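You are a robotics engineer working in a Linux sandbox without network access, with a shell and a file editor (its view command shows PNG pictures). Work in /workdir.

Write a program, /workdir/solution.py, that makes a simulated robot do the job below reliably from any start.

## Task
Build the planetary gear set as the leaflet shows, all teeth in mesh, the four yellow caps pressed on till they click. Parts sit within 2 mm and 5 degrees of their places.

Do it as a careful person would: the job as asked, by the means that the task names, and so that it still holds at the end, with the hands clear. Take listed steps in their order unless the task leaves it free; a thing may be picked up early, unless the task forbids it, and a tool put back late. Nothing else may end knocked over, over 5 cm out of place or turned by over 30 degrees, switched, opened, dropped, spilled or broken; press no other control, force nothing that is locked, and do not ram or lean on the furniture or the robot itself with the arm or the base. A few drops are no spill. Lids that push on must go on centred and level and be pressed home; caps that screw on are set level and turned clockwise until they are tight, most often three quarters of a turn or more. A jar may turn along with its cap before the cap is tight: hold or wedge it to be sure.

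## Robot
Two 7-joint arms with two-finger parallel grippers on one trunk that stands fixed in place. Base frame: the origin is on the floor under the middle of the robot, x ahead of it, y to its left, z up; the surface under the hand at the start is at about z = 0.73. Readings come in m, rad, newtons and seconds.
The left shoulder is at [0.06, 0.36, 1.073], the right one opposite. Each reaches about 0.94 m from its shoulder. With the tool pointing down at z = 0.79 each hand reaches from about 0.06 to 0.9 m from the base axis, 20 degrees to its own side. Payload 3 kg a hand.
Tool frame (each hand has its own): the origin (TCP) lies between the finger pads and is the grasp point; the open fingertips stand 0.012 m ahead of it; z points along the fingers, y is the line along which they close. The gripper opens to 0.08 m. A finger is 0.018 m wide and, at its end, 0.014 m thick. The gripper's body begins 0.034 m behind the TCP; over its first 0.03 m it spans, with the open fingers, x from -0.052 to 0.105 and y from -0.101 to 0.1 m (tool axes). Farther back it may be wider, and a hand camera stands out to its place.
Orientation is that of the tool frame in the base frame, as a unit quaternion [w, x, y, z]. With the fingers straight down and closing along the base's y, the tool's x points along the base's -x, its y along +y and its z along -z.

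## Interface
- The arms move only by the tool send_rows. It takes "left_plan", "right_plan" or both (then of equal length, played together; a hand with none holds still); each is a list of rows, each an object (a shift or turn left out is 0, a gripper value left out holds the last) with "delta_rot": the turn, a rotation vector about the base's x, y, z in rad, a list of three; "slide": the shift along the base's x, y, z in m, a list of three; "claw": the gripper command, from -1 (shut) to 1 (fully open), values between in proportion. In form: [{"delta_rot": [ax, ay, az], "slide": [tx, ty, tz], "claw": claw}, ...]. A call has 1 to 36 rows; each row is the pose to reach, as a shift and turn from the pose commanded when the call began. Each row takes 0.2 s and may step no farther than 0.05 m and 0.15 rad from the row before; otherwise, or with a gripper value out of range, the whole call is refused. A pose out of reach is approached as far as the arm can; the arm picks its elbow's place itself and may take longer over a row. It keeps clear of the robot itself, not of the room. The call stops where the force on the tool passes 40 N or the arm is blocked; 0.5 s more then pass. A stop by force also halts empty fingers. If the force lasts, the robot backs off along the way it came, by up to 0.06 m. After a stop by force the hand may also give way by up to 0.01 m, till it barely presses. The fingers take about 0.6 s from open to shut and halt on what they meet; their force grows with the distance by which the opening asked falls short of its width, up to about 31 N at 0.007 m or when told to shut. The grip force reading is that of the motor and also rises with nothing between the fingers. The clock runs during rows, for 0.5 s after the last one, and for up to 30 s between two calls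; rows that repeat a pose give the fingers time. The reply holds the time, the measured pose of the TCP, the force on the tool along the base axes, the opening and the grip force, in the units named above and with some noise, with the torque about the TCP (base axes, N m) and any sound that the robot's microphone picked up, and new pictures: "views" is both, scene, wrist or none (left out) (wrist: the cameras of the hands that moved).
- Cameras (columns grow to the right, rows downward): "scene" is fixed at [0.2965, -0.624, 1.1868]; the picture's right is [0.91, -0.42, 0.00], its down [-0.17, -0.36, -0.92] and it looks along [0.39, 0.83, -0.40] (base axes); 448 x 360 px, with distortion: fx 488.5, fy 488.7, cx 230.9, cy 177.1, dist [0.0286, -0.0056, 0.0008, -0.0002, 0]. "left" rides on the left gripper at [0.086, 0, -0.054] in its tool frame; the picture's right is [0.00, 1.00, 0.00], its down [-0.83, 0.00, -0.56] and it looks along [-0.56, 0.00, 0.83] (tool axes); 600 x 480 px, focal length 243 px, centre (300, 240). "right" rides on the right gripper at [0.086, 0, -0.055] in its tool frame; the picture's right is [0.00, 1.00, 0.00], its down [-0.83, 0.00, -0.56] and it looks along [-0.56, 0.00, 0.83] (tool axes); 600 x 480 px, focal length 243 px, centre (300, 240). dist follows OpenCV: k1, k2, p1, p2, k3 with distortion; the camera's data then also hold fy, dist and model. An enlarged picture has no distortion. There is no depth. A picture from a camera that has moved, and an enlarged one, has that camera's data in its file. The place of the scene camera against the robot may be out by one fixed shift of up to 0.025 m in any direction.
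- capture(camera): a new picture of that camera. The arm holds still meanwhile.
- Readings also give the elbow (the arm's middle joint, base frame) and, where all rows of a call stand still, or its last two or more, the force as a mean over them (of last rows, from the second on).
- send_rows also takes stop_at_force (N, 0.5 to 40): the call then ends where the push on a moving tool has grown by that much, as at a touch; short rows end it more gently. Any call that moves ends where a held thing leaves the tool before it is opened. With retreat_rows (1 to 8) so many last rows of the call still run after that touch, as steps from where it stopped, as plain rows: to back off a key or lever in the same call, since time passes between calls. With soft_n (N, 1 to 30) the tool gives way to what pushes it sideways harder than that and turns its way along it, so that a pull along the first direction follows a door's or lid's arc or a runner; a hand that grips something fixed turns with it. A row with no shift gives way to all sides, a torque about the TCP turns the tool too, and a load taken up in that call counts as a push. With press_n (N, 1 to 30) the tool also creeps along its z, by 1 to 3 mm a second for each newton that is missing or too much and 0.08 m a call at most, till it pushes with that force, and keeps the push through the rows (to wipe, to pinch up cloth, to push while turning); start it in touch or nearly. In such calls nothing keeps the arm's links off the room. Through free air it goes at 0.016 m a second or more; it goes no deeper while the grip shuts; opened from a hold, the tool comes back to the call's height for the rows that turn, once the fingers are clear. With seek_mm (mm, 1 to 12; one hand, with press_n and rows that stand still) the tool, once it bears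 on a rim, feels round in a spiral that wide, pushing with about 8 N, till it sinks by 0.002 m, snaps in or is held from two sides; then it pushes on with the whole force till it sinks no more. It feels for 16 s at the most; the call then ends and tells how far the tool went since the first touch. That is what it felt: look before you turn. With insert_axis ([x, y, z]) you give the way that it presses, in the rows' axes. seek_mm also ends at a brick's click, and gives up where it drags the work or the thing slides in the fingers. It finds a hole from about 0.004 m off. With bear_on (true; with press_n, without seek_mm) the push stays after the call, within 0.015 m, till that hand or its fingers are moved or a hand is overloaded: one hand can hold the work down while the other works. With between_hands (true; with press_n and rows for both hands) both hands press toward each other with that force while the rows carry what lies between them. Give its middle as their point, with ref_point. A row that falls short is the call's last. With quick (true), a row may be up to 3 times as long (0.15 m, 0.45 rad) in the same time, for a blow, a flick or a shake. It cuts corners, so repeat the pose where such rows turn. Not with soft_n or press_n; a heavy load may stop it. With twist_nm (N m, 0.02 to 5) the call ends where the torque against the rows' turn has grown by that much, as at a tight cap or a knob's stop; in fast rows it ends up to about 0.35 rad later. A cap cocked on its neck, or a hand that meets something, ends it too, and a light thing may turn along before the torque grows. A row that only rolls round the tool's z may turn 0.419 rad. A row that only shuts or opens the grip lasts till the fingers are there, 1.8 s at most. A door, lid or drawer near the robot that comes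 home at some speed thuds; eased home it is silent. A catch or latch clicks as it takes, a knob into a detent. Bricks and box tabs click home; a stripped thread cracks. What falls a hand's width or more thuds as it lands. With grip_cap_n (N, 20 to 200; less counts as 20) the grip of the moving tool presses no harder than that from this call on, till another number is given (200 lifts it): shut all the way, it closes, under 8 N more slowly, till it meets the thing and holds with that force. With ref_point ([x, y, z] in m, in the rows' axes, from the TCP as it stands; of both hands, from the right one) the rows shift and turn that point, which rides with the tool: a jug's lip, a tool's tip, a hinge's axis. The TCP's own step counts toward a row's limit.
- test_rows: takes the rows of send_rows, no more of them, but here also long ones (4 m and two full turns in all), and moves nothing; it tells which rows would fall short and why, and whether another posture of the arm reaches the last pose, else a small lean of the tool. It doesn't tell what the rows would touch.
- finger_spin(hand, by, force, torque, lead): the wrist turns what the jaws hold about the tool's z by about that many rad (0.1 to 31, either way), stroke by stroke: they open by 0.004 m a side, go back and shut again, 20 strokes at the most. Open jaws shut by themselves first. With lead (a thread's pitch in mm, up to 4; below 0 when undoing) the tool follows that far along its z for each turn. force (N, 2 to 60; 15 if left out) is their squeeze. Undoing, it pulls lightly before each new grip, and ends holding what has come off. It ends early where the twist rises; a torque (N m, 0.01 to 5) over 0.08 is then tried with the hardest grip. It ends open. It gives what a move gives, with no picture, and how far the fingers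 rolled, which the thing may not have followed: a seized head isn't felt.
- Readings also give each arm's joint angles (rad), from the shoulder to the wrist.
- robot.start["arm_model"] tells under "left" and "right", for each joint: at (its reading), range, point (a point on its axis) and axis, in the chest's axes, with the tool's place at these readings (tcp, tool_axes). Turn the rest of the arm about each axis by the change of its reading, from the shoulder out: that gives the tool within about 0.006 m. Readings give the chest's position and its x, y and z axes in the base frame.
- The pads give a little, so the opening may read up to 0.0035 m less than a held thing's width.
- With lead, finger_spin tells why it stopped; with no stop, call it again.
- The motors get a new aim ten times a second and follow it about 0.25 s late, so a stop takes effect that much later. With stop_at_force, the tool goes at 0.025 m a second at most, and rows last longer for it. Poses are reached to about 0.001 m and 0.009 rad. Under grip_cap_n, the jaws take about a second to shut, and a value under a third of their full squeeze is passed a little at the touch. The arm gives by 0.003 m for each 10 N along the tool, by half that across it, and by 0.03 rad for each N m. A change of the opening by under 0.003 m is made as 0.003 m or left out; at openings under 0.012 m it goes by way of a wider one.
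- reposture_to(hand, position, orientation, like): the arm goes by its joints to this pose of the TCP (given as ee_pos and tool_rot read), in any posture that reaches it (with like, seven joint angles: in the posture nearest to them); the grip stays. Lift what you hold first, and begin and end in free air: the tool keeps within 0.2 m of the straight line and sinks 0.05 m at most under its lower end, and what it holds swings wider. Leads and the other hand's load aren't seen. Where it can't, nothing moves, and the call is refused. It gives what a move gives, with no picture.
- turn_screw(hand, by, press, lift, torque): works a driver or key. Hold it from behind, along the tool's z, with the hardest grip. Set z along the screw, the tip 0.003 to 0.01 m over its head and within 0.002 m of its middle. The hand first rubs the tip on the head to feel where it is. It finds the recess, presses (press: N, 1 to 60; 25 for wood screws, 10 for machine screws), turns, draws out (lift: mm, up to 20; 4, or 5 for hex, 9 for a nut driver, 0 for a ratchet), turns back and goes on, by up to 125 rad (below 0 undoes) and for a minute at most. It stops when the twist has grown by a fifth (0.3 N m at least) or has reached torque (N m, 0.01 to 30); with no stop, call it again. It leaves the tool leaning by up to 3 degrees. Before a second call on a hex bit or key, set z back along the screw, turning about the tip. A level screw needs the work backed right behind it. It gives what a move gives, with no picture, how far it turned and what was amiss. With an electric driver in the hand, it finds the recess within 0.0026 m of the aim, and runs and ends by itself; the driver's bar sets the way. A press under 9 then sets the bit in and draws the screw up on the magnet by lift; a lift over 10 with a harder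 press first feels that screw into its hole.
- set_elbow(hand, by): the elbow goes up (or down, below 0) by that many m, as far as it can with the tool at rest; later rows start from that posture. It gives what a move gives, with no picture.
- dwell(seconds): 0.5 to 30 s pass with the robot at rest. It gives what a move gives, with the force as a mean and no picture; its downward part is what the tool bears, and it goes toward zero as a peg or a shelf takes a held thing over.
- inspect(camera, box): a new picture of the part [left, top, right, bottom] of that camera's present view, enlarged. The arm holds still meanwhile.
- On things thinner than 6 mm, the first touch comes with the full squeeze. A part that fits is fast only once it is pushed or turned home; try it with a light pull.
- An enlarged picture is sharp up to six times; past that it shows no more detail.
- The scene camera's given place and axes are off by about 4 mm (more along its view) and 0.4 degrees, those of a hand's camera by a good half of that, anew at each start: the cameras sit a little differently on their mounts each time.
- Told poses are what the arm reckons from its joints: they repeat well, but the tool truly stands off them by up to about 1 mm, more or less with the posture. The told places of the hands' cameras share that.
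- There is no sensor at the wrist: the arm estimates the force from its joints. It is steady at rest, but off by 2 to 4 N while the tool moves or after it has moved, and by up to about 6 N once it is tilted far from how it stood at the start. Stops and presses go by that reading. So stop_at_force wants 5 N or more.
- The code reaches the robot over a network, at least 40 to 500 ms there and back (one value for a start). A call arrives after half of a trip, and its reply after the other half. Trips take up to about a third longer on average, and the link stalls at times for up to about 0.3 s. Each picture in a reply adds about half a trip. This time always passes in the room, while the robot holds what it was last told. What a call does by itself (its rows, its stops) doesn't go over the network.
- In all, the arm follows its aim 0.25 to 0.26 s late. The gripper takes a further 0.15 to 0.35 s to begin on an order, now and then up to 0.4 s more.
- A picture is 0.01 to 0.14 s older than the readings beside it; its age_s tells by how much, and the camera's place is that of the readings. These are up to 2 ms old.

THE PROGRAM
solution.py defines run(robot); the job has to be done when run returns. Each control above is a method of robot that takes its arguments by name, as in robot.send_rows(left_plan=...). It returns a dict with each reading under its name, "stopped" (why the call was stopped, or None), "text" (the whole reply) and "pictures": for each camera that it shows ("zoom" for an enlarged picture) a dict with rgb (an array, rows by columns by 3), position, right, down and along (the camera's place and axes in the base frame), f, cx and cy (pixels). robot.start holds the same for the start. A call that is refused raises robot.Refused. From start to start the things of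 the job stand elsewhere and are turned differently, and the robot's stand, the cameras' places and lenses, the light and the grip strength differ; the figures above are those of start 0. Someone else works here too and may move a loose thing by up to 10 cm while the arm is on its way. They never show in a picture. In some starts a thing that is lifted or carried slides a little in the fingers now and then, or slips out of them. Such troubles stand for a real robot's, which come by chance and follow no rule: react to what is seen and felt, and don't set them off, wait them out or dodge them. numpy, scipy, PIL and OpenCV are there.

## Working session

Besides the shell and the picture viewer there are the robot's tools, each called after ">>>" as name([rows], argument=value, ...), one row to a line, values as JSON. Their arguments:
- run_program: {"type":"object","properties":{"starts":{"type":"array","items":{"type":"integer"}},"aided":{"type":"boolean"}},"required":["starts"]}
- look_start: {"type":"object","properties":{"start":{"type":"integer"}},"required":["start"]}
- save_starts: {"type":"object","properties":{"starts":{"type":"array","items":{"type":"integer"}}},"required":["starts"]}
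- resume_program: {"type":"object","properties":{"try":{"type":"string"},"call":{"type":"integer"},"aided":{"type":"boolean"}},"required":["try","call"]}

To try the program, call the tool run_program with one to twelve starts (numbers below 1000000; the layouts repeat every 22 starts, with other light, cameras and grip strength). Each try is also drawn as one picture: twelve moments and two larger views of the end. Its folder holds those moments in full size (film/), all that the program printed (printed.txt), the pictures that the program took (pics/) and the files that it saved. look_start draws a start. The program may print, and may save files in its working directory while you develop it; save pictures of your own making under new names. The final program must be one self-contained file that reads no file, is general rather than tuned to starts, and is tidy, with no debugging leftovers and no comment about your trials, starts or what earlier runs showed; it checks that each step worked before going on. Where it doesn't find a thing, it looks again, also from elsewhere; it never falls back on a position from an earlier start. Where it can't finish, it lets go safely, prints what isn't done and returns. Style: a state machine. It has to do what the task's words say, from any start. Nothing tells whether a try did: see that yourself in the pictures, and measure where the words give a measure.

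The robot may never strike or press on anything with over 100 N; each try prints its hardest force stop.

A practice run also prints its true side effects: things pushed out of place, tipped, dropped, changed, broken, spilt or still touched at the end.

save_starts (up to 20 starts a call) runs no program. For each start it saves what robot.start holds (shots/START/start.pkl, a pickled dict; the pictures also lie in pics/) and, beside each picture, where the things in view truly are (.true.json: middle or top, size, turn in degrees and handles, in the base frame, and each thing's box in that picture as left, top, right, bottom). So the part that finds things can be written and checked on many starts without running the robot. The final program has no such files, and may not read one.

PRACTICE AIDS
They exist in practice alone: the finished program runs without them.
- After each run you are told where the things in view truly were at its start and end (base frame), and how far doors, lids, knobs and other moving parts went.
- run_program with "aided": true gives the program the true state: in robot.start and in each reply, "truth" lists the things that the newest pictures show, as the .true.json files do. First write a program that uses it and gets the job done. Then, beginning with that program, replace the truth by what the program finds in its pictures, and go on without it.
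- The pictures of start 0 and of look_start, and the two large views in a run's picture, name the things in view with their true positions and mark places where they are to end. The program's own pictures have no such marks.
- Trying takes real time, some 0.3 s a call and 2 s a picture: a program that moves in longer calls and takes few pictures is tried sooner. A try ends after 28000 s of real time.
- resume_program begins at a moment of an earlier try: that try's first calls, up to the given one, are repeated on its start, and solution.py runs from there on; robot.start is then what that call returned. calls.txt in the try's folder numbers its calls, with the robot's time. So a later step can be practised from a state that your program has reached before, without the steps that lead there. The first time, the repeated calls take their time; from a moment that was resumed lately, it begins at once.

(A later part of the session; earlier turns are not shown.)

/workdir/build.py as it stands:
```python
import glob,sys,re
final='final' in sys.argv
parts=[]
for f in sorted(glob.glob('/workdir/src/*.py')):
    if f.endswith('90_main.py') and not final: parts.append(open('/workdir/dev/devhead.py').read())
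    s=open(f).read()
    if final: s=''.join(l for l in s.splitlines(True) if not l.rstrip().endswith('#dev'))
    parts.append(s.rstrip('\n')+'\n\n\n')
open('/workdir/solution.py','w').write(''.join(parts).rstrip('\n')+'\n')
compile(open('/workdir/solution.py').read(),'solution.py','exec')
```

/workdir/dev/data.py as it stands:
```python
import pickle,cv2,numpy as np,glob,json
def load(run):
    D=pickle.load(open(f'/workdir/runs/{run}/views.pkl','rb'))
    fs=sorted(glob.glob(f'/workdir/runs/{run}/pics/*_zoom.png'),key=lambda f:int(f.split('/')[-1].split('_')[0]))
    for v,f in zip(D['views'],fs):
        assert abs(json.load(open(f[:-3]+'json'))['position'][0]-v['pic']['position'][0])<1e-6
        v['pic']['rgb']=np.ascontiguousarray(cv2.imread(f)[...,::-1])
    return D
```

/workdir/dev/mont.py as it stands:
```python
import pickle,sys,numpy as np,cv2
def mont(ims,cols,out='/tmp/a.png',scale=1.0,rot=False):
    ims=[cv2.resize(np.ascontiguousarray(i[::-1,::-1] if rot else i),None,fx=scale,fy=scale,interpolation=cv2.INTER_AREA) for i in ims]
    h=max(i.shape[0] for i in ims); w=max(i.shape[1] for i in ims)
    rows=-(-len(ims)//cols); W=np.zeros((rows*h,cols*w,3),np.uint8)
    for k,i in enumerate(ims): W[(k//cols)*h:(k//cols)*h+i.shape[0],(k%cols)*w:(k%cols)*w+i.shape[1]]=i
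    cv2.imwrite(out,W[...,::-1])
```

```bash
cd /workdir && cat src/70_job.py src/90_main.py dev/lib.py
```

```text
# ---------------------------------------------------------------- the job

GOOD_FIT = 0.45


class GiveUp(Exception):
    """The job cannot be finished."""


def resting(part, view, relief):
    """A slender part's distance is poorly seen: slides it along the line of sight onto what it rests on."""
    if part.kind.height < part.kind.radius:
        return part
    ray = unit(part.middle - view.camera.p)
    hover = relief.over(part.pose(part.kind.surface), -4 * MM).min()
    excess = hover - np.clip(hover, -0.6 * MM, 0.6 * MM)
    return Part(part.kind, part.pose.shifted(ray * excess / max(-ray[2], 0.4))) if abs(hover) < 7 * MM else part


class Job:
    """A state machine: each state is a method that returns the next one."""

    TRIES_PER_SEAT = 12

    def __init__(self, robot):
        self.arms = {side: Arm(robot, side) for side in SHOULDERS}
        self.arm = self.arms['left']   # the one at work; the other one rests
        self.bench = Bench()
        self.kind = self.pin = None    # the seat that is being filled
        self.part = self.grasp = None  # the part for it, and how it is taken
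        self.held = None               # its pose in the tool's frame while it is held
        self.last_seen = None
        self.tries = self.doubts = 0
        self.clicked = False

    def run(self, state):
        while state:
            log_state(self, state)  #dev
            try:
                state = state()
            except Trouble as trouble:
                print('Trouble:', trouble)
                state = self.recover

    # ---- moving and looking

    def use(self, side):
        if self.arm.side != side:
            self.go_to_rest()
            self.arm = self.arms[side]

    def go_to_rest(self):
        if np.linalg.norm(self.arm.pose.p - self.arm.rest.p) > 0.01:
            self.arm.follow(self.arm.route(self.arm.rest, self.bench.relief()) or [self.arm.rest])

    def go_to_first(self, options, relief, ahead=lambda option: [option.tool]):
        """Of some options, goes to the first pose of the first one whose poses the arm can all reach."""
        refused = []
        for option in options:
            if any(other.side == option.side and np.trace(other.tool.R.T @ option.tool.R) > 2.85 for other in refused):
                continue
            self.use(option.side)
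            first, *rest = ahead(option)
            route = self.arm.route(first, relief)
            if route and self.arm.can_follow(route + rest):
                self.arm.follow(route)
                return option
            refused.append(option)
            if len(refused) > 15:
                break
        return None

    def go_and_face(self, point, distance, side=None, **wishes):
        """Takes a camera to where it sees the point well. Tells whether there is such a place."""
        relief = self.bench.relief()
        options = []
        for arm in [self.arms[side]] if side else self.arms.values():
            options += view_options(arm, point, distance, relief, **wishes)[:60]
        options.sort(key=lambda option: option.cost + 0.5 * (option.side != self.arm.side))
        return self.go_to_first(options, relief) is not None

    def wide_views(self, points):
        return [self.arm.look_wide() for point in points
                if self.go_and_face(point, 0.27, yaws=rad([-30, 0, 30]), pitches=(-10, 0, 10, 20), angles=(20,))]

    def tiles(self, rows):
        """Points on the table whose wide views cover these rows of it, from left to right."""
        columns = CORNER[1] + MM * np.flatnonzero(self.bench.top[cell_of(self.bench.carrier.pose.p)[0]])
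        return [np.array([x, y, TABLE]) for k, y in enumerate(span(columns[-1] - 0.2, columns[0] + 0.2, 0.23))
                for x in rows[::1 if k % 2 else -1]]

    def examine(self, point, kinds, slack=14 * MM, looks=2):
        """The part of one of these kinds that lies near the point, or None."""
        size, eyes = max(kind.size for kind in kinds), []
        relief = self.bench.relief(clutter=False)
        for _ in range(looks):
            if not self.go_and_face(point, 0.15 + size / 2, avoid=eyes):
                break
            view = self.arm.look(point, size + slack + 3 * MM)
            eyes.append(view.camera.p)
            hidden = self.arm.hidden_by(relief)
            fits = [(kind, *search_part(view, kind, point, slack + size / 8, hidden)) for kind in kinds]
            log('   examine', point * 1e3, [(k.name, round(quality(m), 2), round(evidence(m))) for k, _, m in fits])  #dev
            kind, pose, matches = max(fits, key=lambda fit: quality(fit[2]))
            part = resting(Part(kind, pose), view, relief)
            hover = relief.over(part.pose(kind.surface), -4 * MM).min()
            log_fit(view, kind, pose, matches, 'examine hover %.1f' % (hover * 1e3))  #dev
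            if quality(matches) > GOOD_FIT and -4 * MM < hover < 35 * MM:
                return part
            if quality(matches) < 0.3:
                break
        return None

    def take_stock(self, views):
        """Looks closely at every spot in the views that may be a part that is still missing."""
        bench, tried = self.bench, []
        for kind in bench.missing():
            for point in bench.spots(views, kind)[:kind.count + 8]:
                alike = [other for other in bench.missing() if other.colour == kind.colour
                         and other.size < 2 * kind.size and kind.size < 2 * other.size]
                taken = [part.middle for part in bench.loose if part.kind is not RING] + tried
                if kind in alike and all(np.linalg.norm((point - other)[:2]) > 13 * MM for other in taken):
                    part = self.examine(point, alike)
                    if part and all(np.linalg.norm(part.middle - other.middle) > 6 * MM for other in bench.parts()):
                        bench.add_loose(part)
                    tried.append(point)
            if kind.colour != 'grey' or kind is RING:
                tried = []

    def find_carrier(self, views):
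        """Finds the carrier in wide views and fits it in a close one."""
        bench = self.bench
        for guess in carrier_guesses(views):
            former = bench.carrier.pose.yaw
            bench.carrier.pose = guess.turned(UP * (former + wrap(guess.yaw - former, np.pi / 2) - guess.yaw), guess.p)
            if self.go_and_face(bench.carrier.middle, 0.2, self.arm.side):
                view = self.arm.look(bench.carrier.middle, 0.1)
                hidden = self.arm.hidden_by(bench.relief(bench.carrier, clutter=False))
                pose = bench.carrier.pose
                fits = [refine([view], CARRIER, pose.turned(UP * angle, pose.p), 7 * MM, hidden, level=True)
                        for angle in (0, np.pi / 2)]
                bench.carrier.pose, matches = max(fits, key=lambda fit: evidence(fit[1]))
                log_fit(view, CARRIER, bench.carrier.pose, matches, 'find carrier')  #dev
                if quality(matches) > 0.3:
                    return
        raise GiveUp('the carrier was not found')

    def calibrate(self):
        """Finds the true place of the working hand's camera from views of the carrier."""
        arm, carrier = self.arm, self.bench.carrier
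        ahead = 0.6 * bearing_of(arm.side, carrier.pose.p)
        views = []
        for round_of_views in (((-52, 0), (0, -15), (52, 0)), ((25, 15), (-25, 15))):
            for yaw, pitch in round_of_views:
                yaws = ahead + rad([yaw - 10, yaw, yaw + 10])
                if self.go_and_face(carrier.middle, 0.17, arm.side, yaws=yaws, pitches=(pitch, pitch + 10)):
                    views.append(arm.look(carrier.middle, 0.075))
            if len(views) > 1:
                start = Pose([*carrier.pose.p[:2], TABLE], carrier.pose.R)
                pose, correction, support = fit_carrier_and_mount(views, start, Pose())
                log('   calibrated', arm.side, pose.p * 1e3, deg(pose.yaw), correction.p * 1e3, deg(rotvec(correction.R)), support)  #dev
                if support > 0.35:
                    carrier.pose, arm.correction = pose, correction
                    return
        raise GiveUp('the %s camera could not be calibrated' % arm.side)

    def fit_held(self, view):
        """Updates the held part's pose in the hand from a picture. Tells whether it was seen there."""
        kind, expected = self.kind, self.arm.pose @ self.held
        hidden = self.arm.hidden_by()
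        pose, matches = refine([view], kind, expected, 1.5 * MM, hidden)
        if kind.period and kind is not PLATE:
            pose, matches = refine([view], kind, best_phase([view], kind, pose, hidden), 0.5 * MM, hidden)
        if quality(matches) < GOOD_FIT:
            other = search_part(view, kind, kind.middle(expected), 10 * MM, hidden)
            pose, matches = max((pose, matches), other, key=lambda fit: evidence(fit[1]))
        if kind.two_sided and pose.axis @ expected.axis < 0:
            pose = kind.end_for_end(pose)
        log_fit(view, kind, pose, matches, 'held moved %s %.1f' % (expected.local(pose.p) * 1e3, deg(np.arccos(min(1, pose.axis @ expected.axis)))))  #dev
        if quality(matches) < 0.35:
            return False
        self.hold_at(self.arm.pose.inv() @ pose)
        return True

    def hold_at(self, held):
        self.held = held
        self.arm.load = None if held is None else held(self.kind.outline[::1 + len(self.kind.outline) // 80])

    def check_grip(self):
        if self.arm.gap < self.grasp.hold.width - 3.6 * MM + 2 * MM * (self.kind is RING):
            raise Trouble('the %s has left the fingers' % self.kind.name)

    def let_go(self, gap):
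        self.last_seen = self.kind.middle(self.arm.pose @ self.held)
        self.arm.set_gap(gap)
        self.hold_at(None)

    def height_over_seat(self, view, kind, pin):
        """How far above its seat the picture shows the part; None if it is not on its pin."""
        seat = self.bench.seat(kind, pin)
        hidden = self.arm.hidden_by(self.bench.relief(self.bench.carrier, clutter=False), self.bench.carrier)
        fits = []
        for height in span(0, kind.entry - kind.seat, 2.5 * MM):
            pose = seat.shifted(UP * height)
            if kind.period and kind is not PLATE:
                pose = best_phase([view], kind, pose, hidden)
            fits.append(refine([view], kind, pose, 1.2 * MM, hidden, every=2))
        pose, matches = max(fits, key=lambda fit: evidence(fit[1]))
        ray = unit(kind.middle(pose) - view.camera.p)
        on_axis = pose.shifted(ray * ((seat.p - pose.p)[:2] @ ray[:2]) / (ray[:2] @ ray[:2]))
        log_fit(view, kind, pose, matches, 'seat off %s height %.2f' % ((pose.p - seat.p) * 1e3, (on_axis.p[2] - seat.p[2]) * 1e3))  #dev
        if quality(matches) < 0.3 or np.linalg.norm((pose.p - seat.p)[:2]) > 3 * MM:
            return None
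        return max(on_axis.p[2] - seat.p[2], np.sin(pose.tilt) * kind.radius - MM)

    def fit_carrier(self, view, *parts):
        """Updates the carrier's pose from a picture. Tells whether it was seen about where it should be."""
        carrier = self.bench.carrier
        hidden = self.arm.hidden_by(self.bench.relief(carrier, clutter=False), *parts)
        pose, matches = refine([view], CARRIER, carrier.pose, 1.5 * MM, hidden, level=True)
        log_fit(view, CARRIER, pose, matches, 'carrier moved %s %.2f' % ((pose.p - carrier.pose.p) * 1e3, deg(pose.yaw - carrier.pose.yaw)))  #dev
        if quality(matches) > 0.3:
            carrier.pose = pose
        return quality(matches) > 0.3

    # ---- the states

    def look_around(self):
        """Finds the carrier, calibrates both cameras on it, and maps the bench and its parts."""
        bench, overview = self.bench, {}
        for arm in self.arms.values():
            overview[arm] = []
            for pitch in (-15, 20):
                arm.follow([Pose(arm.rest.p, tool_axes(0, rad(pitch)))], gap=WIDE_OPEN)
                overview[arm].append(arm.look_wide(full=True))
            arm.follow([arm.rest])
            arm.table_chroma = table_chroma(overview[arm])
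            for view in overview[arm]:
                view.table_chroma = arm.table_chroma
        views = sum(overview.values(), [])
        guesses = carrier_guesses(views)
        if not guesses:
            raise GiveUp('the carrier was not found')
        bench.carrier = Part(CARRIER, guesses[0])
        bench.map_fixtures(views)
        self.use('right')
        self.find_carrier(views)
        for side in ('right', 'left'):
            self.use(side)
            self.calibrate()
            for view in overview[self.arm]:
                view.camera = view.told @ self.arm.correction
        survey = self.wide_views(self.tiles([0.6, 0.82]))
        bench.map_fixtures(views + survey)
        self.take_stock(survey)
        bench.map_fixtures(views + survey)
        bench.map_clutter(survey)
        log_bench(bench)  #dev
        return self.choose

    def choose(self):
        """Picks the part for the next seat and a way to take it, and brings the open hand over it."""
        bench = self.bench
        if bench.next_seat() != (self.kind, self.pin):
            (self.kind, self.pin), self.tries, self.doubts = bench.next_seat(), 0, 0
        if self.kind is None:
            return self.finish
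        self.tries += 1
        if self.tries > self.TRIES_PER_SEAT:
            raise GiveUp('the %s could not be put in its place' % self.kind.name)
        parts = [part for part in bench.loose if part.kind is self.kind]
        if not parts:
            return self.search
        parts.sort(key=lambda part: (part is not self.part, round(part.pose.tilt, 1)))
        for clutter in (True, False):
            for self.part in parts:
                plans = plans_for(self.part, bench.seat(self.kind, self.pin), bench.relief(self.part, clutter=clutter))
                self.grasp = self.go_to_first(
                    plans, bench.relief(), lambda plan: [plan.tool.shifted(30 * MM * way_in(plan.tool.R)), plan.tool])
                if self.grasp:
                    log_plan(self)  #dev
                    return self.take
        raise GiveUp('no hand can take the %s' % self.kind.name)

    def take(self):
        """Checks that the part is still there, closes the fingers on it and lifts it."""
        arm, part, kind, grasp = self.arm, self.part, self.kind, self.grasp
        arm.set_gap(grasp.gap)
        relief = self.bench.relief(part, clutter=False)
        view = arm.look(part.middle, kind.size + 6 * MM)
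        pose, matches = refine([view], kind, part.pose, 2 * MM, arm.hidden_by(relief))
        seen = resting(Part(kind, pose), view, relief)
        shift = seen.middle - part.middle
        log_fit(view, kind, pose, matches, 'pregrasp shift %s' % (shift * 1e3))  #dev
        if quality(matches) > GOOD_FIT and np.linalg.norm(shift) < 4 * MM and abs(pose.axis @ part.pose.axis) > 0.99:
            part.pose, goal = seen.pose, grasp.tool.shifted(shift)
        elif self.doubts:
            goal = grasp.tool
        else:
            self.doubts, self.last_seen = 1, part.middle
            self.bench.loose.remove(part)
            return self.locate
        self.doubts, self.last_seen = 0, part.middle
        self.bench.loose.remove(part)
        arm.move(goal.shifted(way_in(goal.R) * 20 * MM), pace=0.01)
        reply = arm.move(goal, pace=3 * MM, stop_at_force=10)
        if reply['stopped'] and np.linalg.norm(arm.pose.p - goal.p) > 3 * MM:
            raise Trouble('the fingers met something on their way to the %s' % kind.name)
        arm.set_gap(0)
        if not -3.6 * MM < arm.gap - grasp.hold.width < 2 * MM:
            raise Trouble('the fingers did not close on the %s as planned' % kind.name)
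        self.hold_at(arm.pose.inv() @ part.pose)
        arm.rise(np.clip(15 * MM - relief.over(arm.pose(arm.load), 8 * MM).min(), 20 * MM, 60 * MM))
        self.check_grip()
        if not self.fit_held(arm.look(kind.middle(arm.pose @ self.held), kind.size + 6 * MM)):
            return self.set_down
        return self.carry if grasp.direct else self.set_down

    def set_down(self):
        """Puts the held part on the bare table, as upright as the hand can, for a better grasp."""
        arm, relief = self.arm, self.bench.relief()
        options = parking_options(arm.side, self.kind, self.held, self.grasp.hold.widest, self.bench.free_spot(), relief)
        option = self.go_to_first(options, relief, lambda o: [o.tool.shifted(UP * (o.rise + 15 * MM)), o.tool])
        if option is None:
            raise GiveUp('there is no room to put the %s down' % self.kind.name)
        self.check_grip()
        self.fit_held(arm.look(self.kind.middle(arm.pose @ self.held), self.kind.size + 6 * MM))
        above = (arm.pose @ self.held)(self.kind.outline)[:, 2].min() - TABLE
        log('   park tilt %.0f rise %.1f above %.1f' % (deg((arm.pose @ self.held).tilt), option.rise * 1e3, above * 1e3))  #dev
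        arm.move(arm.pose.shifted(-UP * (above - option.rise)), pace=2 * MM, stop_at_force=10)
        self.let_go(option.gap)
        arm.rise(0.04)
        return self.locate

    def carry(self):
        """Brings the held part over its seat."""
        arm, kind, relief = self.arm, self.kind, self.bench.relief()
        options = seating_options(arm.side, kind, self.held, self.grasp.hold.width, self.bench.seat(kind, self.pin), relief)
        lift = CARRIER.height + 5 * MM - kind.seat
        self.seating = self.go_to_first(options, relief, lambda o: [o.tool.shifted(UP * lift), o.tool])
        return self.line_up if self.seating else self.set_down

    def seated_tool(self):
        """The tool's pose when the held part is on its seat, turned about the seat's axis as was planned."""
        seat = self.bench.seat(self.kind, self.pin)
        spin = rotvec(seat.R.T @ self.seating.tool.R @ self.held.R)[2]
        if self.kind is PLATE:
            spin -= wrap(spin, np.pi / 2)
        return seat @ Pose(R=turn(UP * spin)) @ self.held.inv()

    def line_up(self):
        """Sees part and carrier in one picture, and trims the hand till the part hangs true over its pin."""
        arm, kind = self.arm, self.kind
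        for _ in range(5):
            self.check_grip()
            view = arm.look(kind.middle(arm.pose @ self.held) - UP * 15 * MM, max(kind.size + 10 * MM, 45 * MM))
            if not self.fit_held(view):
                return self.set_down
            if not self.fit_carrier(view, Part(kind, arm.pose @ self.held)):
                return self.refind_carrier
            part, seat = arm.pose @ self.held, self.bench.seat(kind, self.pin)
            if np.arccos(self.held.axis @ (self.seating.tool.inv() @ seat).axis.clip(-1, 1)) > rad(8):
                return self.carry
            hover = kind.entry + 4 * MM - kind.seat
            off = part.p - seat.p - UP * hover
            log('   off', off * 1e3, 'tilt %.1f' % deg(part.tilt))  #dev
            if np.linalg.norm(off[:2]) < 0.25 * MM and abs(off[2]) < 2 * MM and part.tilt < rad(1):
                break
            goal = self.seated_tool().shifted(UP * hover)
            arm.move(Pose([*goal.p[:2], max(goal.p[2], arm.pose.p[2] - MM)], goal.R), goal, pace=6 * MM)
        return self.insert

    def above_seat(self):
        return (self.arm.pose @ self.held).p[2] - self.bench.seat(self.kind, self.pin).p[2]

    def insert(self):
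        """Lowers the part onto its seat, and lets go once it is there or well on its pin."""
        arm, kind, rise = self.arm, self.kind, self.seating.rise
        end = 2 * MM if kind is CAP else rise
        arm.move(arm.pose.shifted(-UP * (self.above_seat() - end)), pace=2.5 * MM, stop_at_force=10)
        self.check_grip()
        log('   above seat %.1f' % (self.above_seat() * 1e3), ((arm.pose @ self.held).p - self.bench.seat(kind, self.pin).p) * 1e3)  #dev
        if self.above_seat() > kind.entry - kind.seat - 2 * MM:
            arm.rise(6 * MM)
            self.tries += 1
            return self.line_up if self.tries % 4 else self.set_down
        if kind is CAP:
            self.clicked = 'snap' in arm.move(*[arm.pose] * 10, press_n=30, insert_axis=[0, 0, -1])['text']
        elif self.above_seat() > rise + 1.5 * MM and kind in (PLANET, RING):
            seat = self.bench.seat(kind, self.pin).p
            turns = [arm.pose.turned(UP * kind.period * share, seat) for share in (0.3, -0.3, 0)]
            arm.move(*turns, pace=3 * MM, press_n=6, insert_axis=[0, 0, -1])
            log('   above seat %.1f' % (self.above_seat() * 1e3))  #dev
        self.let_go(self.seating.gap)
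        arm.move(arm.pose.shifted(UP * 8 * MM), arm.pose.shifted(UP * (CARRIER.height + 25 * MM - kind.seat)), pace=8 * MM)
        return self.check

    def check(self):
        """Looks whether the part sits on its seat."""
        arm, kind, bench = self.arm, self.kind, self.bench
        eyes = []
        for look in range(2):
            seat = bench.seat(kind, self.pin)
            if look and not self.go_and_face(kind.middle(seat), 0.14, arm.side, pitches=(0, 10, 20), angles=(38,), avoid=eyes):
                break
            view = arm.look(kind.middle(seat), max(kind.size + 10 * MM, 45 * MM))
            eyes.append(view.camera.p)
            self.fit_carrier(view, Part(kind, seat))
            height = self.height_over_seat(view, kind, self.pin)
            if height is not None and height < 1.2 * MM and (kind is not CAP or self.clicked):
                bench.seats.append((kind, self.pin))
                print('The %s is in place.' % kind.name)
                return self.choose
        if height is not None and kind is CAP:
            return self.press
        self.last_seen = kind.middle(seat) + UP * (height or 0)
        return self.locate

    def press(self):
        """Presses the cap home with the shut fingertips."""
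        arm, bench = self.arm, self.bench
        self.tries += 1
        if self.tries > self.TRIES_PER_SEAT:
            raise GiveUp('a cap did not click')
        held = Pose([0, 0, 12 * MM + CAP.height], DOWN)
        relief = bench.relief()
        options = seating_options(arm.side, CAP, held, 0, bench.seat(CAP, self.pin), relief)
        arm.set_gap(0)
        if self.go_to_first(options, relief, lambda o: [o.tool.shifted(UP * 15 * MM), o.tool]):
            arm.move(arm.pose.shifted(-UP * 17 * MM), pace=2 * MM, stop_at_force=10)
            arm.move(*[arm.pose] * 12, press_n=30, insert_axis=[0, 0, -1])
            self.clicked = True
            arm.rise(0.04)
        return self.check

    def locate(self):
        """Finds out how the part lies, where it was last seen."""
        self.part = self.examine(self.last_seen, [self.kind], 20 * MM)
        if self.part is None or any(np.linalg.norm(self.part.middle - other.middle) < 6 * MM
                                    for other in self.bench.parts()[1:] if other.kind is self.kind):
            self.doubts = 0
            return self.search
        self.bench.add_loose(self.part)
        return self.choose

    def search(self):
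        """Looks for a missing part: round where it was last seen, then all over the table."""
        bench = self.bench
        near = [] if self.last_seen is None else [np.array([*self.last_seen[:2], TABLE])]
        for points in (near, self.tiles([0.6, 0.82]), self.tiles([0.42, 0.7, 0.9])):
            views = self.wide_views(points)
            if views:
                self.take_stock(views)
                bench.map_clutter(views)
            if self.kind not in bench.missing():
                break
        if not any(part.kind is self.kind for part in bench.loose):
            raise GiveUp('a %s is missing' % self.kind.name)
        return self.choose

    def refind_carrier(self):
        self.tries += 1
        if self.tries > self.TRIES_PER_SEAT:
            raise GiveUp('the carrier cannot be made out')
        self.arm.rise(0.04)
        if self.go_and_face(self.bench.carrier.pose.p, 0.3, self.arm.side):
            self.find_carrier([self.arm.look_wide()])
        return self.carry

    def recover(self):
        """Gets the hand clear after trouble, and goes on from what is then found."""
        arm = self.arm
        self.tries += 1
        if self.kind is None or self.tries > self.TRIES_PER_SEAT:
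            raise GiveUp('too much went wrong')
        if self.held is not None and arm.gap > self.grasp.hold.width / 2:
            arm.rise(0.03)
            return self.set_down
        if self.held is not None:
            self.last_seen = np.array([*arm.pose.p[:2], TABLE + 12 * MM])
            self.hold_at(None)
        elif self.grasp:
            arm.set_gap(max(self.grasp.gap, arm.gap + 4 * MM))
        arm.rise(0.04, way_in(arm.pose.R))
        return self.locate if self.kind in self.bench.missing() and self.last_seen is not None else self.choose

    def finish(self):
        self.go_to_rest()
        print('The gear set is built.')

    def stop_safely(self):
        """Puts down what is held and takes the hand out of the way."""
        arm = self.arm
        if self.held is not None:
            try:
                self.set_down()
            except (GiveUp, Trouble):
                arm.move(arm.pose.shifted(-UP * 0.15), pace=4 * MM, stop_at_force=10)
                self.let_go(arm.gap + 10 * MM)
        arm.rise(0.05)
        if self.bench.carrier:
            self.go_to_rest()


def run(robot):
    robot = dev_robot(robot)  #dev
    job = Job(robot)
    try:
        job.run(dev_start(job) or job.look_around)  #dev
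        return  #dev
        job.run(job.look_around)
    except (GiveUp, robot.Refused) as reason:
        seats = [kind for kind, _ in job.bench.seats]
        undone = ['%d x %s' % (kind.count - seats.count(kind), kind.name)
                  for kind in LEAFLET_ORDER if seats.count(kind) < kind.count]
        print('Not finished: %s. Not in place: %s.' % (reason, ', '.join(undone)))
        job.stop_safely()
    finally: dev_end()  #dev
import os; os.environ['OPENBLAS_NUM_THREADS']='1'; os.environ['OMP_NUM_THREADS']='1'
import sys,pickle,glob,time
sys.path.insert(0,'/workdir/dev')
for _f in sorted(glob.glob('/workdir/src/[0-8]*.py')): exec(compile(open(_f).read(),_f,'exec'))
cv2.setNumThreads(1)
from mont import mont
from data import load
np.set_printoptions(precision=2,suppress=True,linewidth=200)
def mkview(pic,corr=Pose()):
    M=np.array([pic['right'],pic['down'],pic['along']]).T; u,_,vt=np.linalg.svd(M)
    return View(pic['rgb'],pic['f'],(pic['cx']-.5,pic['cy']-.5),Pose(pic['position'],u@vt),corr)
def overlay(v,shape,pose,hidden=None,fine=True,z=1):
    m=Matches(v,shape,pose,1.5,hidden,fine); im=cv2.resize(v.rgb,None,fx=z,fy=z,interpolation=cv2.INTER_CUBIC)
    for p,w in zip(m.pixels,m.weight):
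        cv2.circle(im,tuple(np.round(((p+.5)*z-.5)*8).astype(int)),8,(0,255,0) if w>0.25 else (255,0,255),-1,cv2.LINE_AA,3)
    return im
KN=dict(thrust=THRUST,sun=SUN,bush=BUSH,planet=PLANET,ring=RING,plate=PLATE,cap=CAP,bearing=BEARING,carrier=CARRIER)
TN={'thrust ring':THRUST,'sun gear':SUN,'flanged bush':BUSH,'planet gear':PLANET,'ring gear':RING,'carrier plate':PLATE,'retaining cap':CAP,'pilot bearing':BEARING,'planet carrier':CARRIER}
KINDS=LEAFLET_ORDER
RUNS=[r.split('/')[-1] for r in sorted(glob.glob('/workdir/runs/00[56]*'))]
```

```bash
cd /workdir && python3 build.py && wc -l solution.py
```

```text
1788 solution.py
```

>>> run_program(starts=[16,0,4,5])

```text
start 16: the program ran to its end; ended at 841 s after 676 calls; force stops 4, the hardest at 40 N; side effects: none; picture: runs/008_start16/film.png
truly, at the start (base frame, m): planet carrier middle [0.609, 0.011, 0.77], turned 88.0 degrees; thrust ring middle [0.59, 0.195, 0.749], turned -92.0 degrees; sun gear middle [0.55, 0.418, 0.754], turned -112.0 degrees; ring gear middle [0.716, 0.391, 0.754], turned 21.0 degrees; carrier plate middle [0.729, 0.187, 0.746], turned 50.0 degrees; pilot bearing middle [0.536, 0.334, 0.741], turned 120.0 degrees; flanged bush middle [0.544, -0.118, 0.748], turned -169.0 degrees; planet gear middle [0.622, -0.223, 0.746], turned -56.0 degrees; flanged bush middle [0.679, -0.276, 0.748], turned -23.0 degrees; planet gear middle [0.682, -0.198, 0.746], turned -157.0 degrees; flanged bush middle [0.53, -0.229, 0.739], turned -81.0 degrees; planet gear middle [0.784, -0.195, 0.745], turned -98.0 degrees; flanged bush middle [0.707, -0.351, 0.748], turned -17.0 degrees; planet gear middle [0.768, -0.353, 0.746], turned 67.0 degrees; retaining cap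 middle [0.548, -0.159, 0.745], turned -71.0 degrees; retaining cap middle [0.546, -0.368, 0.736], turned -144.0 degrees
truly, at the end (base frame, m): planet carrier middle [0.609, 0.011, 0.77], turned 88.0 degrees; thrust ring middle [0.609, 0.011, 0.764], turned -118.0 degrees; sun gear middle [0.609, 0.011, 0.781], turned -161.0 degrees; ring gear middle [0.608, 0.011, 0.777], turned -49.0 degrees; carrier plate middle [0.609, 0.012, 0.788], turned -2.0 degrees; pilot bearing middle [0.609, 0.011, 0.802], turned 83.0 degrees; flanged bush middle [0.639, 0.01, 0.771], turned -126.0 degrees; planet gear middle [0.609, 0.041, 0.773], turned 57.0 degrees; flanged bush middle [0.61, 0.041, 0.771], turned 41.0 degrees; planet gear middle [0.639, 0.011, 0.773], turned -166.0 degrees; flanged bush middle [0.579, 0.012, 0.771], turned -10.0 degrees; planet gear middle [0.579, 0.012, 0.773], turned -11.0 degrees; flanged bush middle [0.608, -0.019, 0.771], turned 62.0 degrees; planet gear middle [0.608, -0.019, 0.773], turned 178.0 degrees; retaining cap middle [0.61, 0.041, 0.792], turned -5.0 degrees; retaining cap middle [0.579, 0.012, 0.792], turned -52.0 degrees
Trouble: the bush has left the fingers
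Trouble: stopped in row 5 (right hand): the held thing left the tool; the commanded pose is now the measured one
Trouble: stopped in row 7 (right hand): the held thing left the tool; the commanded pose is now the measured one
The gear set is built.

start 0: the program ran to its end; ended at 16 s after 12 calls; force stops 0; side effects: none; picture: runs/008_start0/film.png
truly, at the start (base frame, m): planet carrier middle [0.707, 0.18, 0.77], turned -84.0 degrees; thrust ring middle [0.636, 0.339, 0.749], turned -87.0 degrees; sun gear middle [0.605, 0.587, 0.75], turned 36.0 degrees; ring gear middle [0.786, 0.506, 0.754], turned 96.0 degrees; carrier plate middle [0.792, 0.345, 0.746], turned 98.0 degrees; pilot bearing middle [0.577, 0.516, 0.744], turned 129.0 degrees; flanged bush middle [0.821, 0.04, 0.748], turned 78.0 degrees; planet gear middle [0.627, 0.059, 0.746], turned -87.0 degrees; flanged bush middle [0.672, -0.07, 0.748], turned 6.0 degrees; planet gear middle [0.827, -0.017, 0.746], turned 111.0 degrees; flanged bush middle [0.576, -0.116, 0.739], turned -18.0 degrees; planet gear middle [0.811, -0.12, 0.746], turned -20.0 degrees; flanged bush middle [0.74, -0.219, 0.739], turned 175.0 degrees; planet gear middle [0.76, 0.07, 0.744], turned -171.0 degrees; retaining cap middle [0.752, -0.022, 0.745], turned 95.0 degrees; retaining cap middle [0.763, -0.149, 0.745], turned -30.0 degrees
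truly, at the end (base frame, m): planet carrier middle [0.707, 0.18, 0.77], turned -84.0 degrees; thrust ring middle [0.636, 0.339, 0.749], turned -87.0 degrees; sun gear middle [0.605, 0.587, 0.75], turned 36.0 degrees; ring gear middle [0.786, 0.506, 0.754], turned 96.0 degrees; carrier plate middle [0.792, 0.345, 0.746], turned 98.0 degrees; pilot bearing middle [0.577, 0.516, 0.744], turned 129.0 degrees; flanged bush middle [0.821, 0.04, 0.748], turned 78.0 degrees; planet gear middle [0.627, 0.059, 0.746], turned -87.0 degrees; flanged bush middle [0.672, -0.07, 0.748], turned 6.0 degrees; planet gear middle [0.827, -0.017, 0.746], turned 111.0 degrees; flanged bush middle [0.576, -0.116, 0.739], turned -18.0 degrees; planet gear middle [0.811, -0.12, 0.746], turned -20.0 degrees; flanged bush middle [0.74, -0.219, 0.739], turned 175.0 degrees; planet gear middle [0.76, 0.07, 0.744], turned -171.0 degrees; retaining cap middle [0.752, -0.022, 0.745], turned 95.0 degrees; retaining cap middle [0.763, -0.149, 0.745], turned -30.0 degrees
Not finished: the carrier was not found. Not in place: 1 x thrust ring, 1 x sun gear, 4 x bush, 4 x planet gea

start 4: the program ran to its end; ended at 778 s after 616 calls; force stops 0; side effects: none; picture: runs/008_start4/film.png
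truly, at the start (base frame, m): planet carrier middle [0.725, 0.079, 0.77], turned -11.0 degrees; thrust ring middle [0.64, 0.24, 0.749], turned -90.0 degrees; sun gear middle [0.84, 0.262, 0.751], turned 104.0 degrees; ring gear middle [0.605, 0.411, 0.754], turned -34.0 degrees; carrier plate middle [0.74, 0.473, 0.746], turned -7.0 degrees; pilot bearing middle [0.834, 0.341, 0.743], turned 176.0 degrees; flanged bush middle [0.575, -0.262, 0.739], turned 78.0 degrees; planet gear middle [0.636, -0.313, 0.743], turned 99.0 degrees; flanged bush middle [0.605, -0.025, 0.743], turned -11.0 degrees; planet gear middle [0.618, -0.14, 0.746], turned -122.0 degrees; flanged bush middle [0.604, -0.09, 0.748], turned -148.0 degrees; planet gear middle [0.843, -0.206, 0.745], turned -34.0 degrees; flanged bush middle [0.694, -0.063, 0.748], turned -18.0 degrees; planet gear middle [0.644, -0.239, 0.746], turned 70.0 degrees; retaining cap middle [0.872, -0.156, 0.738], turned -150.0 degrees; retaining cap middle [0.833, -0.3, 0.745], turned -163.0 degrees
truly, at the end (base frame, m): planet carrier middle [0.725, 0.079, 0.77], turned -11.0 degrees; thrust ring middle [0.725, 0.079, 0.764], turned -127.0 degrees; sun gear middle [0.725, 0.079, 0.782], turned 82.0 degrees; ring gear middle [0.726, 0.08, 0.785], turned -80.0 degrees; carrier plate middle [0.74, 0.473, 0.746], turned -7.0 degrees; pilot bearing middle [0.834, 0.341, 0.743], turned 176.0 degrees; flanged bush middle [0.695, 0.085, 0.771], turned -99.0 degrees; planet gear middle [0.731, 0.109, 0.773], turned 162.0 degrees; flanged bush middle [0.731, 0.109, 0.771], turned 149.0 degrees; planet gear middle [0.695, 0.084, 0.773], turned 56.0 degrees; flanged bush middle [0.754, 0.073, 0.771], turned -16.0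 degrees; planet gear middle [0.754, 0.073, 0.773], turned 20.0 degrees; retaining cap middle [0.872, -0.156, 0.738], turned -150.0 degrees; retaining cap middle [0.833, -0.3, 0.745], turned -163.0 degrees; retaining cap middle [0.794, -0.248, 0.745], turned 88.0 degrees; retaining cap middle [0.76, -0.16, 0.745], turned -129.0 degrees
Trouble: stopped in row 4 (right hand): the held thing left the tool; the commanded pose is now the measured one
Not finished: a ring gear is missing. Not in place: 1 x ring gear, 1 x carrier plate, 4 x cap, 1 x pilot beari

start 5: the program crashed; ended at 62 s after 56 calls; force stops 0; side effects: none; picture: runs/008_start5/film.png
truly, at the start (base frame, m): planet carrier middle [0.62, -0.015, 0.77], turned -90.0 degrees; thrust ring middle [0.592, 0.139, 0.749], turned -90.0 degrees; sun gear middle [0.544, 0.329, 0.754], turned 75.0 degrees; ring gear middle [0.701, 0.35, 0.754], turned -74.0 degrees; carrier plate middle [0.758, 0.093, 0.744], turned -8.0 degrees; pilot bearing middle [0.529, 0.131, 0.74], turned -99.0 degrees; flanged bush middle [0.791, -0.361, 0.743], turned -86.0 degrees; planet gear middle [0.677, -0.136, 0.746], turned -104.0 degrees; flanged bush middle [0.77, -0.268, 0.748], turned 19.0 degrees; planet gear middle [0.534, -0.323, 0.744], turned 150.0 degrees; flanged bush middle [0.609, -0.112, 0.738], turned 21.0 degrees; planet gear middle [0.652, -0.351, 0.746], turned 2.0 degrees; flanged bush middle [0.692, -0.295, 0.748], turned 167.0 degrees; planet gear middle [0.664, -0.403, 0.746], turned 136.0 degrees; retaining cap middle [0.777, -0.196, 0.745], turned 25.0 degrees; retaining cap middle [0.583, -0.334, 0.745], turned -150.0 degrees
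truly, at the end (base frame, m): planet carrier middle [0.62, -0.015, 0.77], turned -90.0 degrees; thrust ring middle [0.592, 0.139, 0.749], turned -90.0 degrees; sun gear middle [0.544, 0.329, 0.754], turned 75.0 degrees; ring gear middle [0.701, 0.35, 0.754], turned -74.0 degrees; carrier plate middle [0.758, 0.093, 0.744], turned -8.0 degrees; pilot bearing middle [0.529, 0.131, 0.74], turned -99.0 degrees; flanged bush middle [0.791, -0.361, 0.743], turned -86.0 degrees; planet gear middle [0.677, -0.136, 0.746], turned -104.0 degrees; flanged bush middle [0.77, -0.268, 0.748], turned 19.0 degrees; planet gear middle [0.534, -0.323, 0.744], turned 150.0 degrees; flanged bush middle [0.609, -0.112, 0.738], turned 21.0 degrees; planet gear middle [0.652, -0.351, 0.746], turned 2.0 degrees; flanged bush middle [0.692, -0.295, 0.748], turned 167.0 degrees; planet gear middle [0.664, -0.403, 0.746], turned 136.0 degrees; retaining cap middle [0.777, -0.196, 0.745], turned 25.0 degrees; retaining cap middle [0.583, -0.334, 0.745], turned -150.0 degrees
Trouble: stopped in row 18 (left hand): the arm was blocked (forearm on something outside); the commanded pose is now t
Not finished: too much went wrong. Not in place: 1 x thrust ring, 1 x sun gear, 4 x bush, 4 x planet gear, 1 x
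Traceback (most recent call last):
  File "solution.py", line 1779, in run
    job.run(dev_start(job) or job.look_around)  #dev
    ~~~~~~~^^^^^^^^^^^^^^^^^^^^^^^^^^^^^^^^^^^
  File "solution.py", line 1270, in run
    state = state()
  File "solution.py", line 1705, in recover
    raise GiveUp('too much went wrong')
<run_path>.GiveUp: too much went wrong

During handling of the above exception, another exception occurred:

Traceback (most recent call last):
  File "solution.py", line 1787, in run
    job.stop_safely()
    ~~~~~~~~~~~~~~~^^
  File "solution.py", line 1732, in stop_safely
    self.go_to_rest()
    ~~~~~~~~~~~~~~~^^
  File "solution.py", line 1284, in go_to_rest
    self.arm.follow(self.arm.route(self.arm.rest, self.bench.relief()) or [self.arm.rest])
    ~~~~~~~~~~~~~~~^^^^^^^^^^^^^^^^^^^^^^^^^^^^^^^^^^^^^^^^^^^^^^^^^^^^^^^^^^^^^^^^^^^^^^^
  File "solution.py", line 1198, in follow
    raise Trouble(reply['stopped'])
<run_path>.Trouble: stopped in row 2 (left hand): the arm was blocked (forearm on something outside); the commanded pose is now the measured one
```

```bash
cd /workdir && ls runs/008_start16 && ls runs/008_start16/pics | wc -l && cat runs/008_start0/log.txt && cut -c1-230 runs/008_start5/log.txt | tail -50
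```

```text
bench.npz
calls.txt
film
film.png
log.txt
pics
printed.txt
solution.py
state0124.pkl.gz
state0145.pkl.gz
state0170.pkl.gz
state0195.pkl.gz
state0216.pkl.gz
state0225.pkl.gz
state0228.pkl.gz
state0252.pkl.gz
state0264.pkl.gz
state0270.pkl.gz
state0276.pkl.gz
state0302.pkl.gz
state0325.pkl.gz
state0354.pkl.gz
state0366.pkl.gz
state0369.pkl.gz
state0375.pkl.gz
state0395.pkl.gz
state0410.pkl.gz
state0413.pkl.gz
state0439.pkl.gz
state0461.pkl.gz
state0464.pkl.gz
state0494.pkl.gz
state0497.pkl.gz
state0517.pkl.gz
state0543.pkl.gz
state0570.pkl.gz
state0596.pkl.gz
state0622.pkl.gz
state0649.pkl.gz
state0675.pkl.gz
views.pkl
410
== look_around None None call 0 t 0 rt 0
 #1 l t1 p [ 380.1  359.8 1030. ] e [ 0.1 -0.2  0. ] 0.3 F [-0.2, 0.9, -0.9] gap 80.1   
 #3 l t4 p [ 380.1  360.1 1029.9] e [ 0.1  0.1 -0.1] 0.4 F [1.8, -0.1, 0.4] gap 80.1   
 #5 l t6 p [ 379.3  360.8 1030.5] e [-0.7  0.8  0.5] 0.4 F [1.0, -0.3, 0.1] gap 80.1   
 #6 r t8 p [ 379.7 -360.2 1030.3] e [-0.3 -0.2  0.3] 0.1 F [1.5, -1.2, 2.2] gap 80.1   
 #8 r t11 p [ 380.7 -360.  1029.9] e [ 0.7  0.  -0.1] 0.2 F [1.4, -3.0, 4.3] gap 80.1   
 #10 r t12 p [ 378.7 -359.6 1030.6] e [-1.3  0.4  0.6] 0.1 F [2.5, -1.1, 2.1] gap 80.1   
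PRINT Not finished: the carrier was not found. Not in place: 1 x thrust ring, 1 x sun gear, 4 x bush, 4 x planet gear, 1 x ring gear, 1 x carrier plate, 4 x cap, 1 x pilot bearing.
 #11 r t15 p [ 379.6 -359.9 1081.2] e [ 0.9 -0.3  0.6] 0.2 F [0.8, -2.2, 1.4] gap 80.1   
 #12 r t16 p [ 380.  -360.1 1029.6] e [ 0.  -0.1 -0.4] 0.4 F [0.7, -1.8, 3.2] gap 80.1   
== look_around None None call 0 t 0 rt 0
 #1 l t2 p [ 379.5  360.2 1030. ] e [-0.5  0.2  0. ] 0.4 F [-2.0, 0.1, 0.4] gap 80.0   
 #3 l t4 p [ 380.   360.6 1029.9] e [ 0.   0.6 -0.1] 0.4 F [-0.8, -1.0, 1.2] gap 80.0   
 #5 l t5 p [ 379.8  359.1 1030.9] e [-0.2 -0.9  0.9] 0.5 F [-0.9, -0.7, -0.7] gap 80.0   
 #6 r t7 p [ 379.7 -359.7 1029.8] e [-0.3  0.3 -0.2] 0.4 F [3.3, 0.1, -0.1] gap 80.0   
 #8 r t9 p [ 379.8 -360.3 1029.9] e [-0.2 -0.3 -0.1] 0.3 F [3.5, -1.0, -1.6] gap 80.0   
 #10 r t10 p [ 379.7 -360.2 1029.4] e [-0.3 -0.2 -0.6] 0.1 F [3.0, 0.5, -2.5] gap 80.0   
 #12 r t16 p [666.3 -10.4 910.6] e [ 0.5 -0.1  0.7] 0.0 F [0.6, -1.8, -2.8] gap 80.0   
   v4 carrier q 0.65 n 638 at [619.4 -13.6 771.2] tilt 0.0 find carrier
 #15 r t18 p [665.3 -32.6 880.4] e [-1.2  0.6 -1.3] 0.2 F [1.6, -0.1, -3.0] gap 80.0   
 #18 r t20 p [679.7  -3.4 876.9] e [0.6 0.4 0. ] 0.2 F [3.9, 0.1, 0.0] gap 80.0   
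 #21 r t23 p [643.1  30.9 881.6] e [-0.7 -0.3 -0.1] 0.1 F [1.0, -1.3, -1.7] gap 80.0   
   calibrated right [618.56 -15.04 730.  ] -89.1426236517456 [-1.45 -1.18  0.29] [ 0.01  0.3  -0.57] 0.6177310314122909
 #23 r t27 p [ 380.3 -360.6 1030.1] e [ 0.3 -0.6  0.1] 0.4 F [2.3, 2.7, -1.4] gap 80.0   
 #25 l t30 p [641.6 -59.5 881.3] e [ 0.1 -0.1 -0.5] 0.3 F [-0.7, 0.0, 0.7] gap 80.0   
 #28 l t32 p [670.9 -45.5 876.9] e [ 1.1 -0.2 -0.1] 0.3 F [-1.5, -0.8, 0.9] gap 80.0   
 #31 l t35 p [664.7   2.9 882.3] e [-0.4 -0.2  0.5] 0.1 F [-0.7, -0.8, 0.2] gap 80.0   
   calibrated left [620.31 -14.71 730.  ] -89.37852244571144 [-1.94 -0.19  5.18] [ 0.32  0.29 -0.53] 0.5817518376227933
 #34 l t39 p [814.9 413.  929.2] e [ 0.9 -1.2 -0. ] 0.3 F [0.6, -0.3, 0.4] gap 80.0   
 #37 l t42 p [623.4 433.  926.8] e [-0.7  1.4 -0.6] 0.3 F [-0.4, -1.4, 0.6] gap 80.0   
 #40 l t45 p [623.9 218.  928.1] e [-0.2  0.9  0.7] 0.1 F [-1.2, -1.0, 1.1] gap 80.0   
 #43 l t48 p [812.8 203.  929.2] e [-0.2 -0.2 -0. ] 0.3 F [-1.6, -2.1, 0.3] gap 80.0   
 #46 l t50 p [779.3  -9.5 924.5] e [ 0.8  1.8 -0.5] 0.5 F [-0.7, -1.1, 0.2] gap 80.0   
 #49 l t52 p [627.3 -10.9 927.2] e [-0.4  0.4 -0.2] 0.3 F [-1.6, -1.5, 0.9] gap 80.0   
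 #52 l t54 p [ 593.9 -221.5  928.6] e [ 0.2  0.7 -0.6] 0.1 F [-0.1, 0.3, 0.9] gap 80.0   
 #54 l t58 p [ 379.8  359.4 1029.4] e [-0.2 -0.6 -0.6] 0.4 F [-0.7, -0.1, 0.4] gap 80.0  STOP stopped in row 18 (left hand): the arm was blocked (forearm on something outside); the commanded pose is now the measured one ['the left
PRINT Trouble: stopped in row 18 (left hand): the arm was blocked (forearm on something outside); the commanded pose is now the measured one
== recover None None call 54 t 58.4 rt 67
PRINT Not finished: too much went wrong. Not in place: 1 x thrust ring, 1 x sun gear, 4 x bush, 4 x planet gear, 1 x ring gear, 1 x carrier plate, 4 x cap, 1 x pilot bearing.
 #55 l t60 p [ 380.5  357.7 1079.2] e [ 0.7 -1.7 -0.2] 0.2 F [-1.1, -0.8, -0.7] gap 80.0   ['the left forearm leant on something, up to 36 N', 'hardest press of base, trunk or arm so far: 33 N', 'stops so far: 1']
 #56 l t62 p [ 379.6  360.  1051. ] e [-0.4  0.  21. ] 0.3 F [0.8, -0.4, 0.7] gap 80.0  STOP stopped in row 2 (left hand): the arm was blocked (forearm on something outside); the commanded pose is now the measured one ['the left f
```

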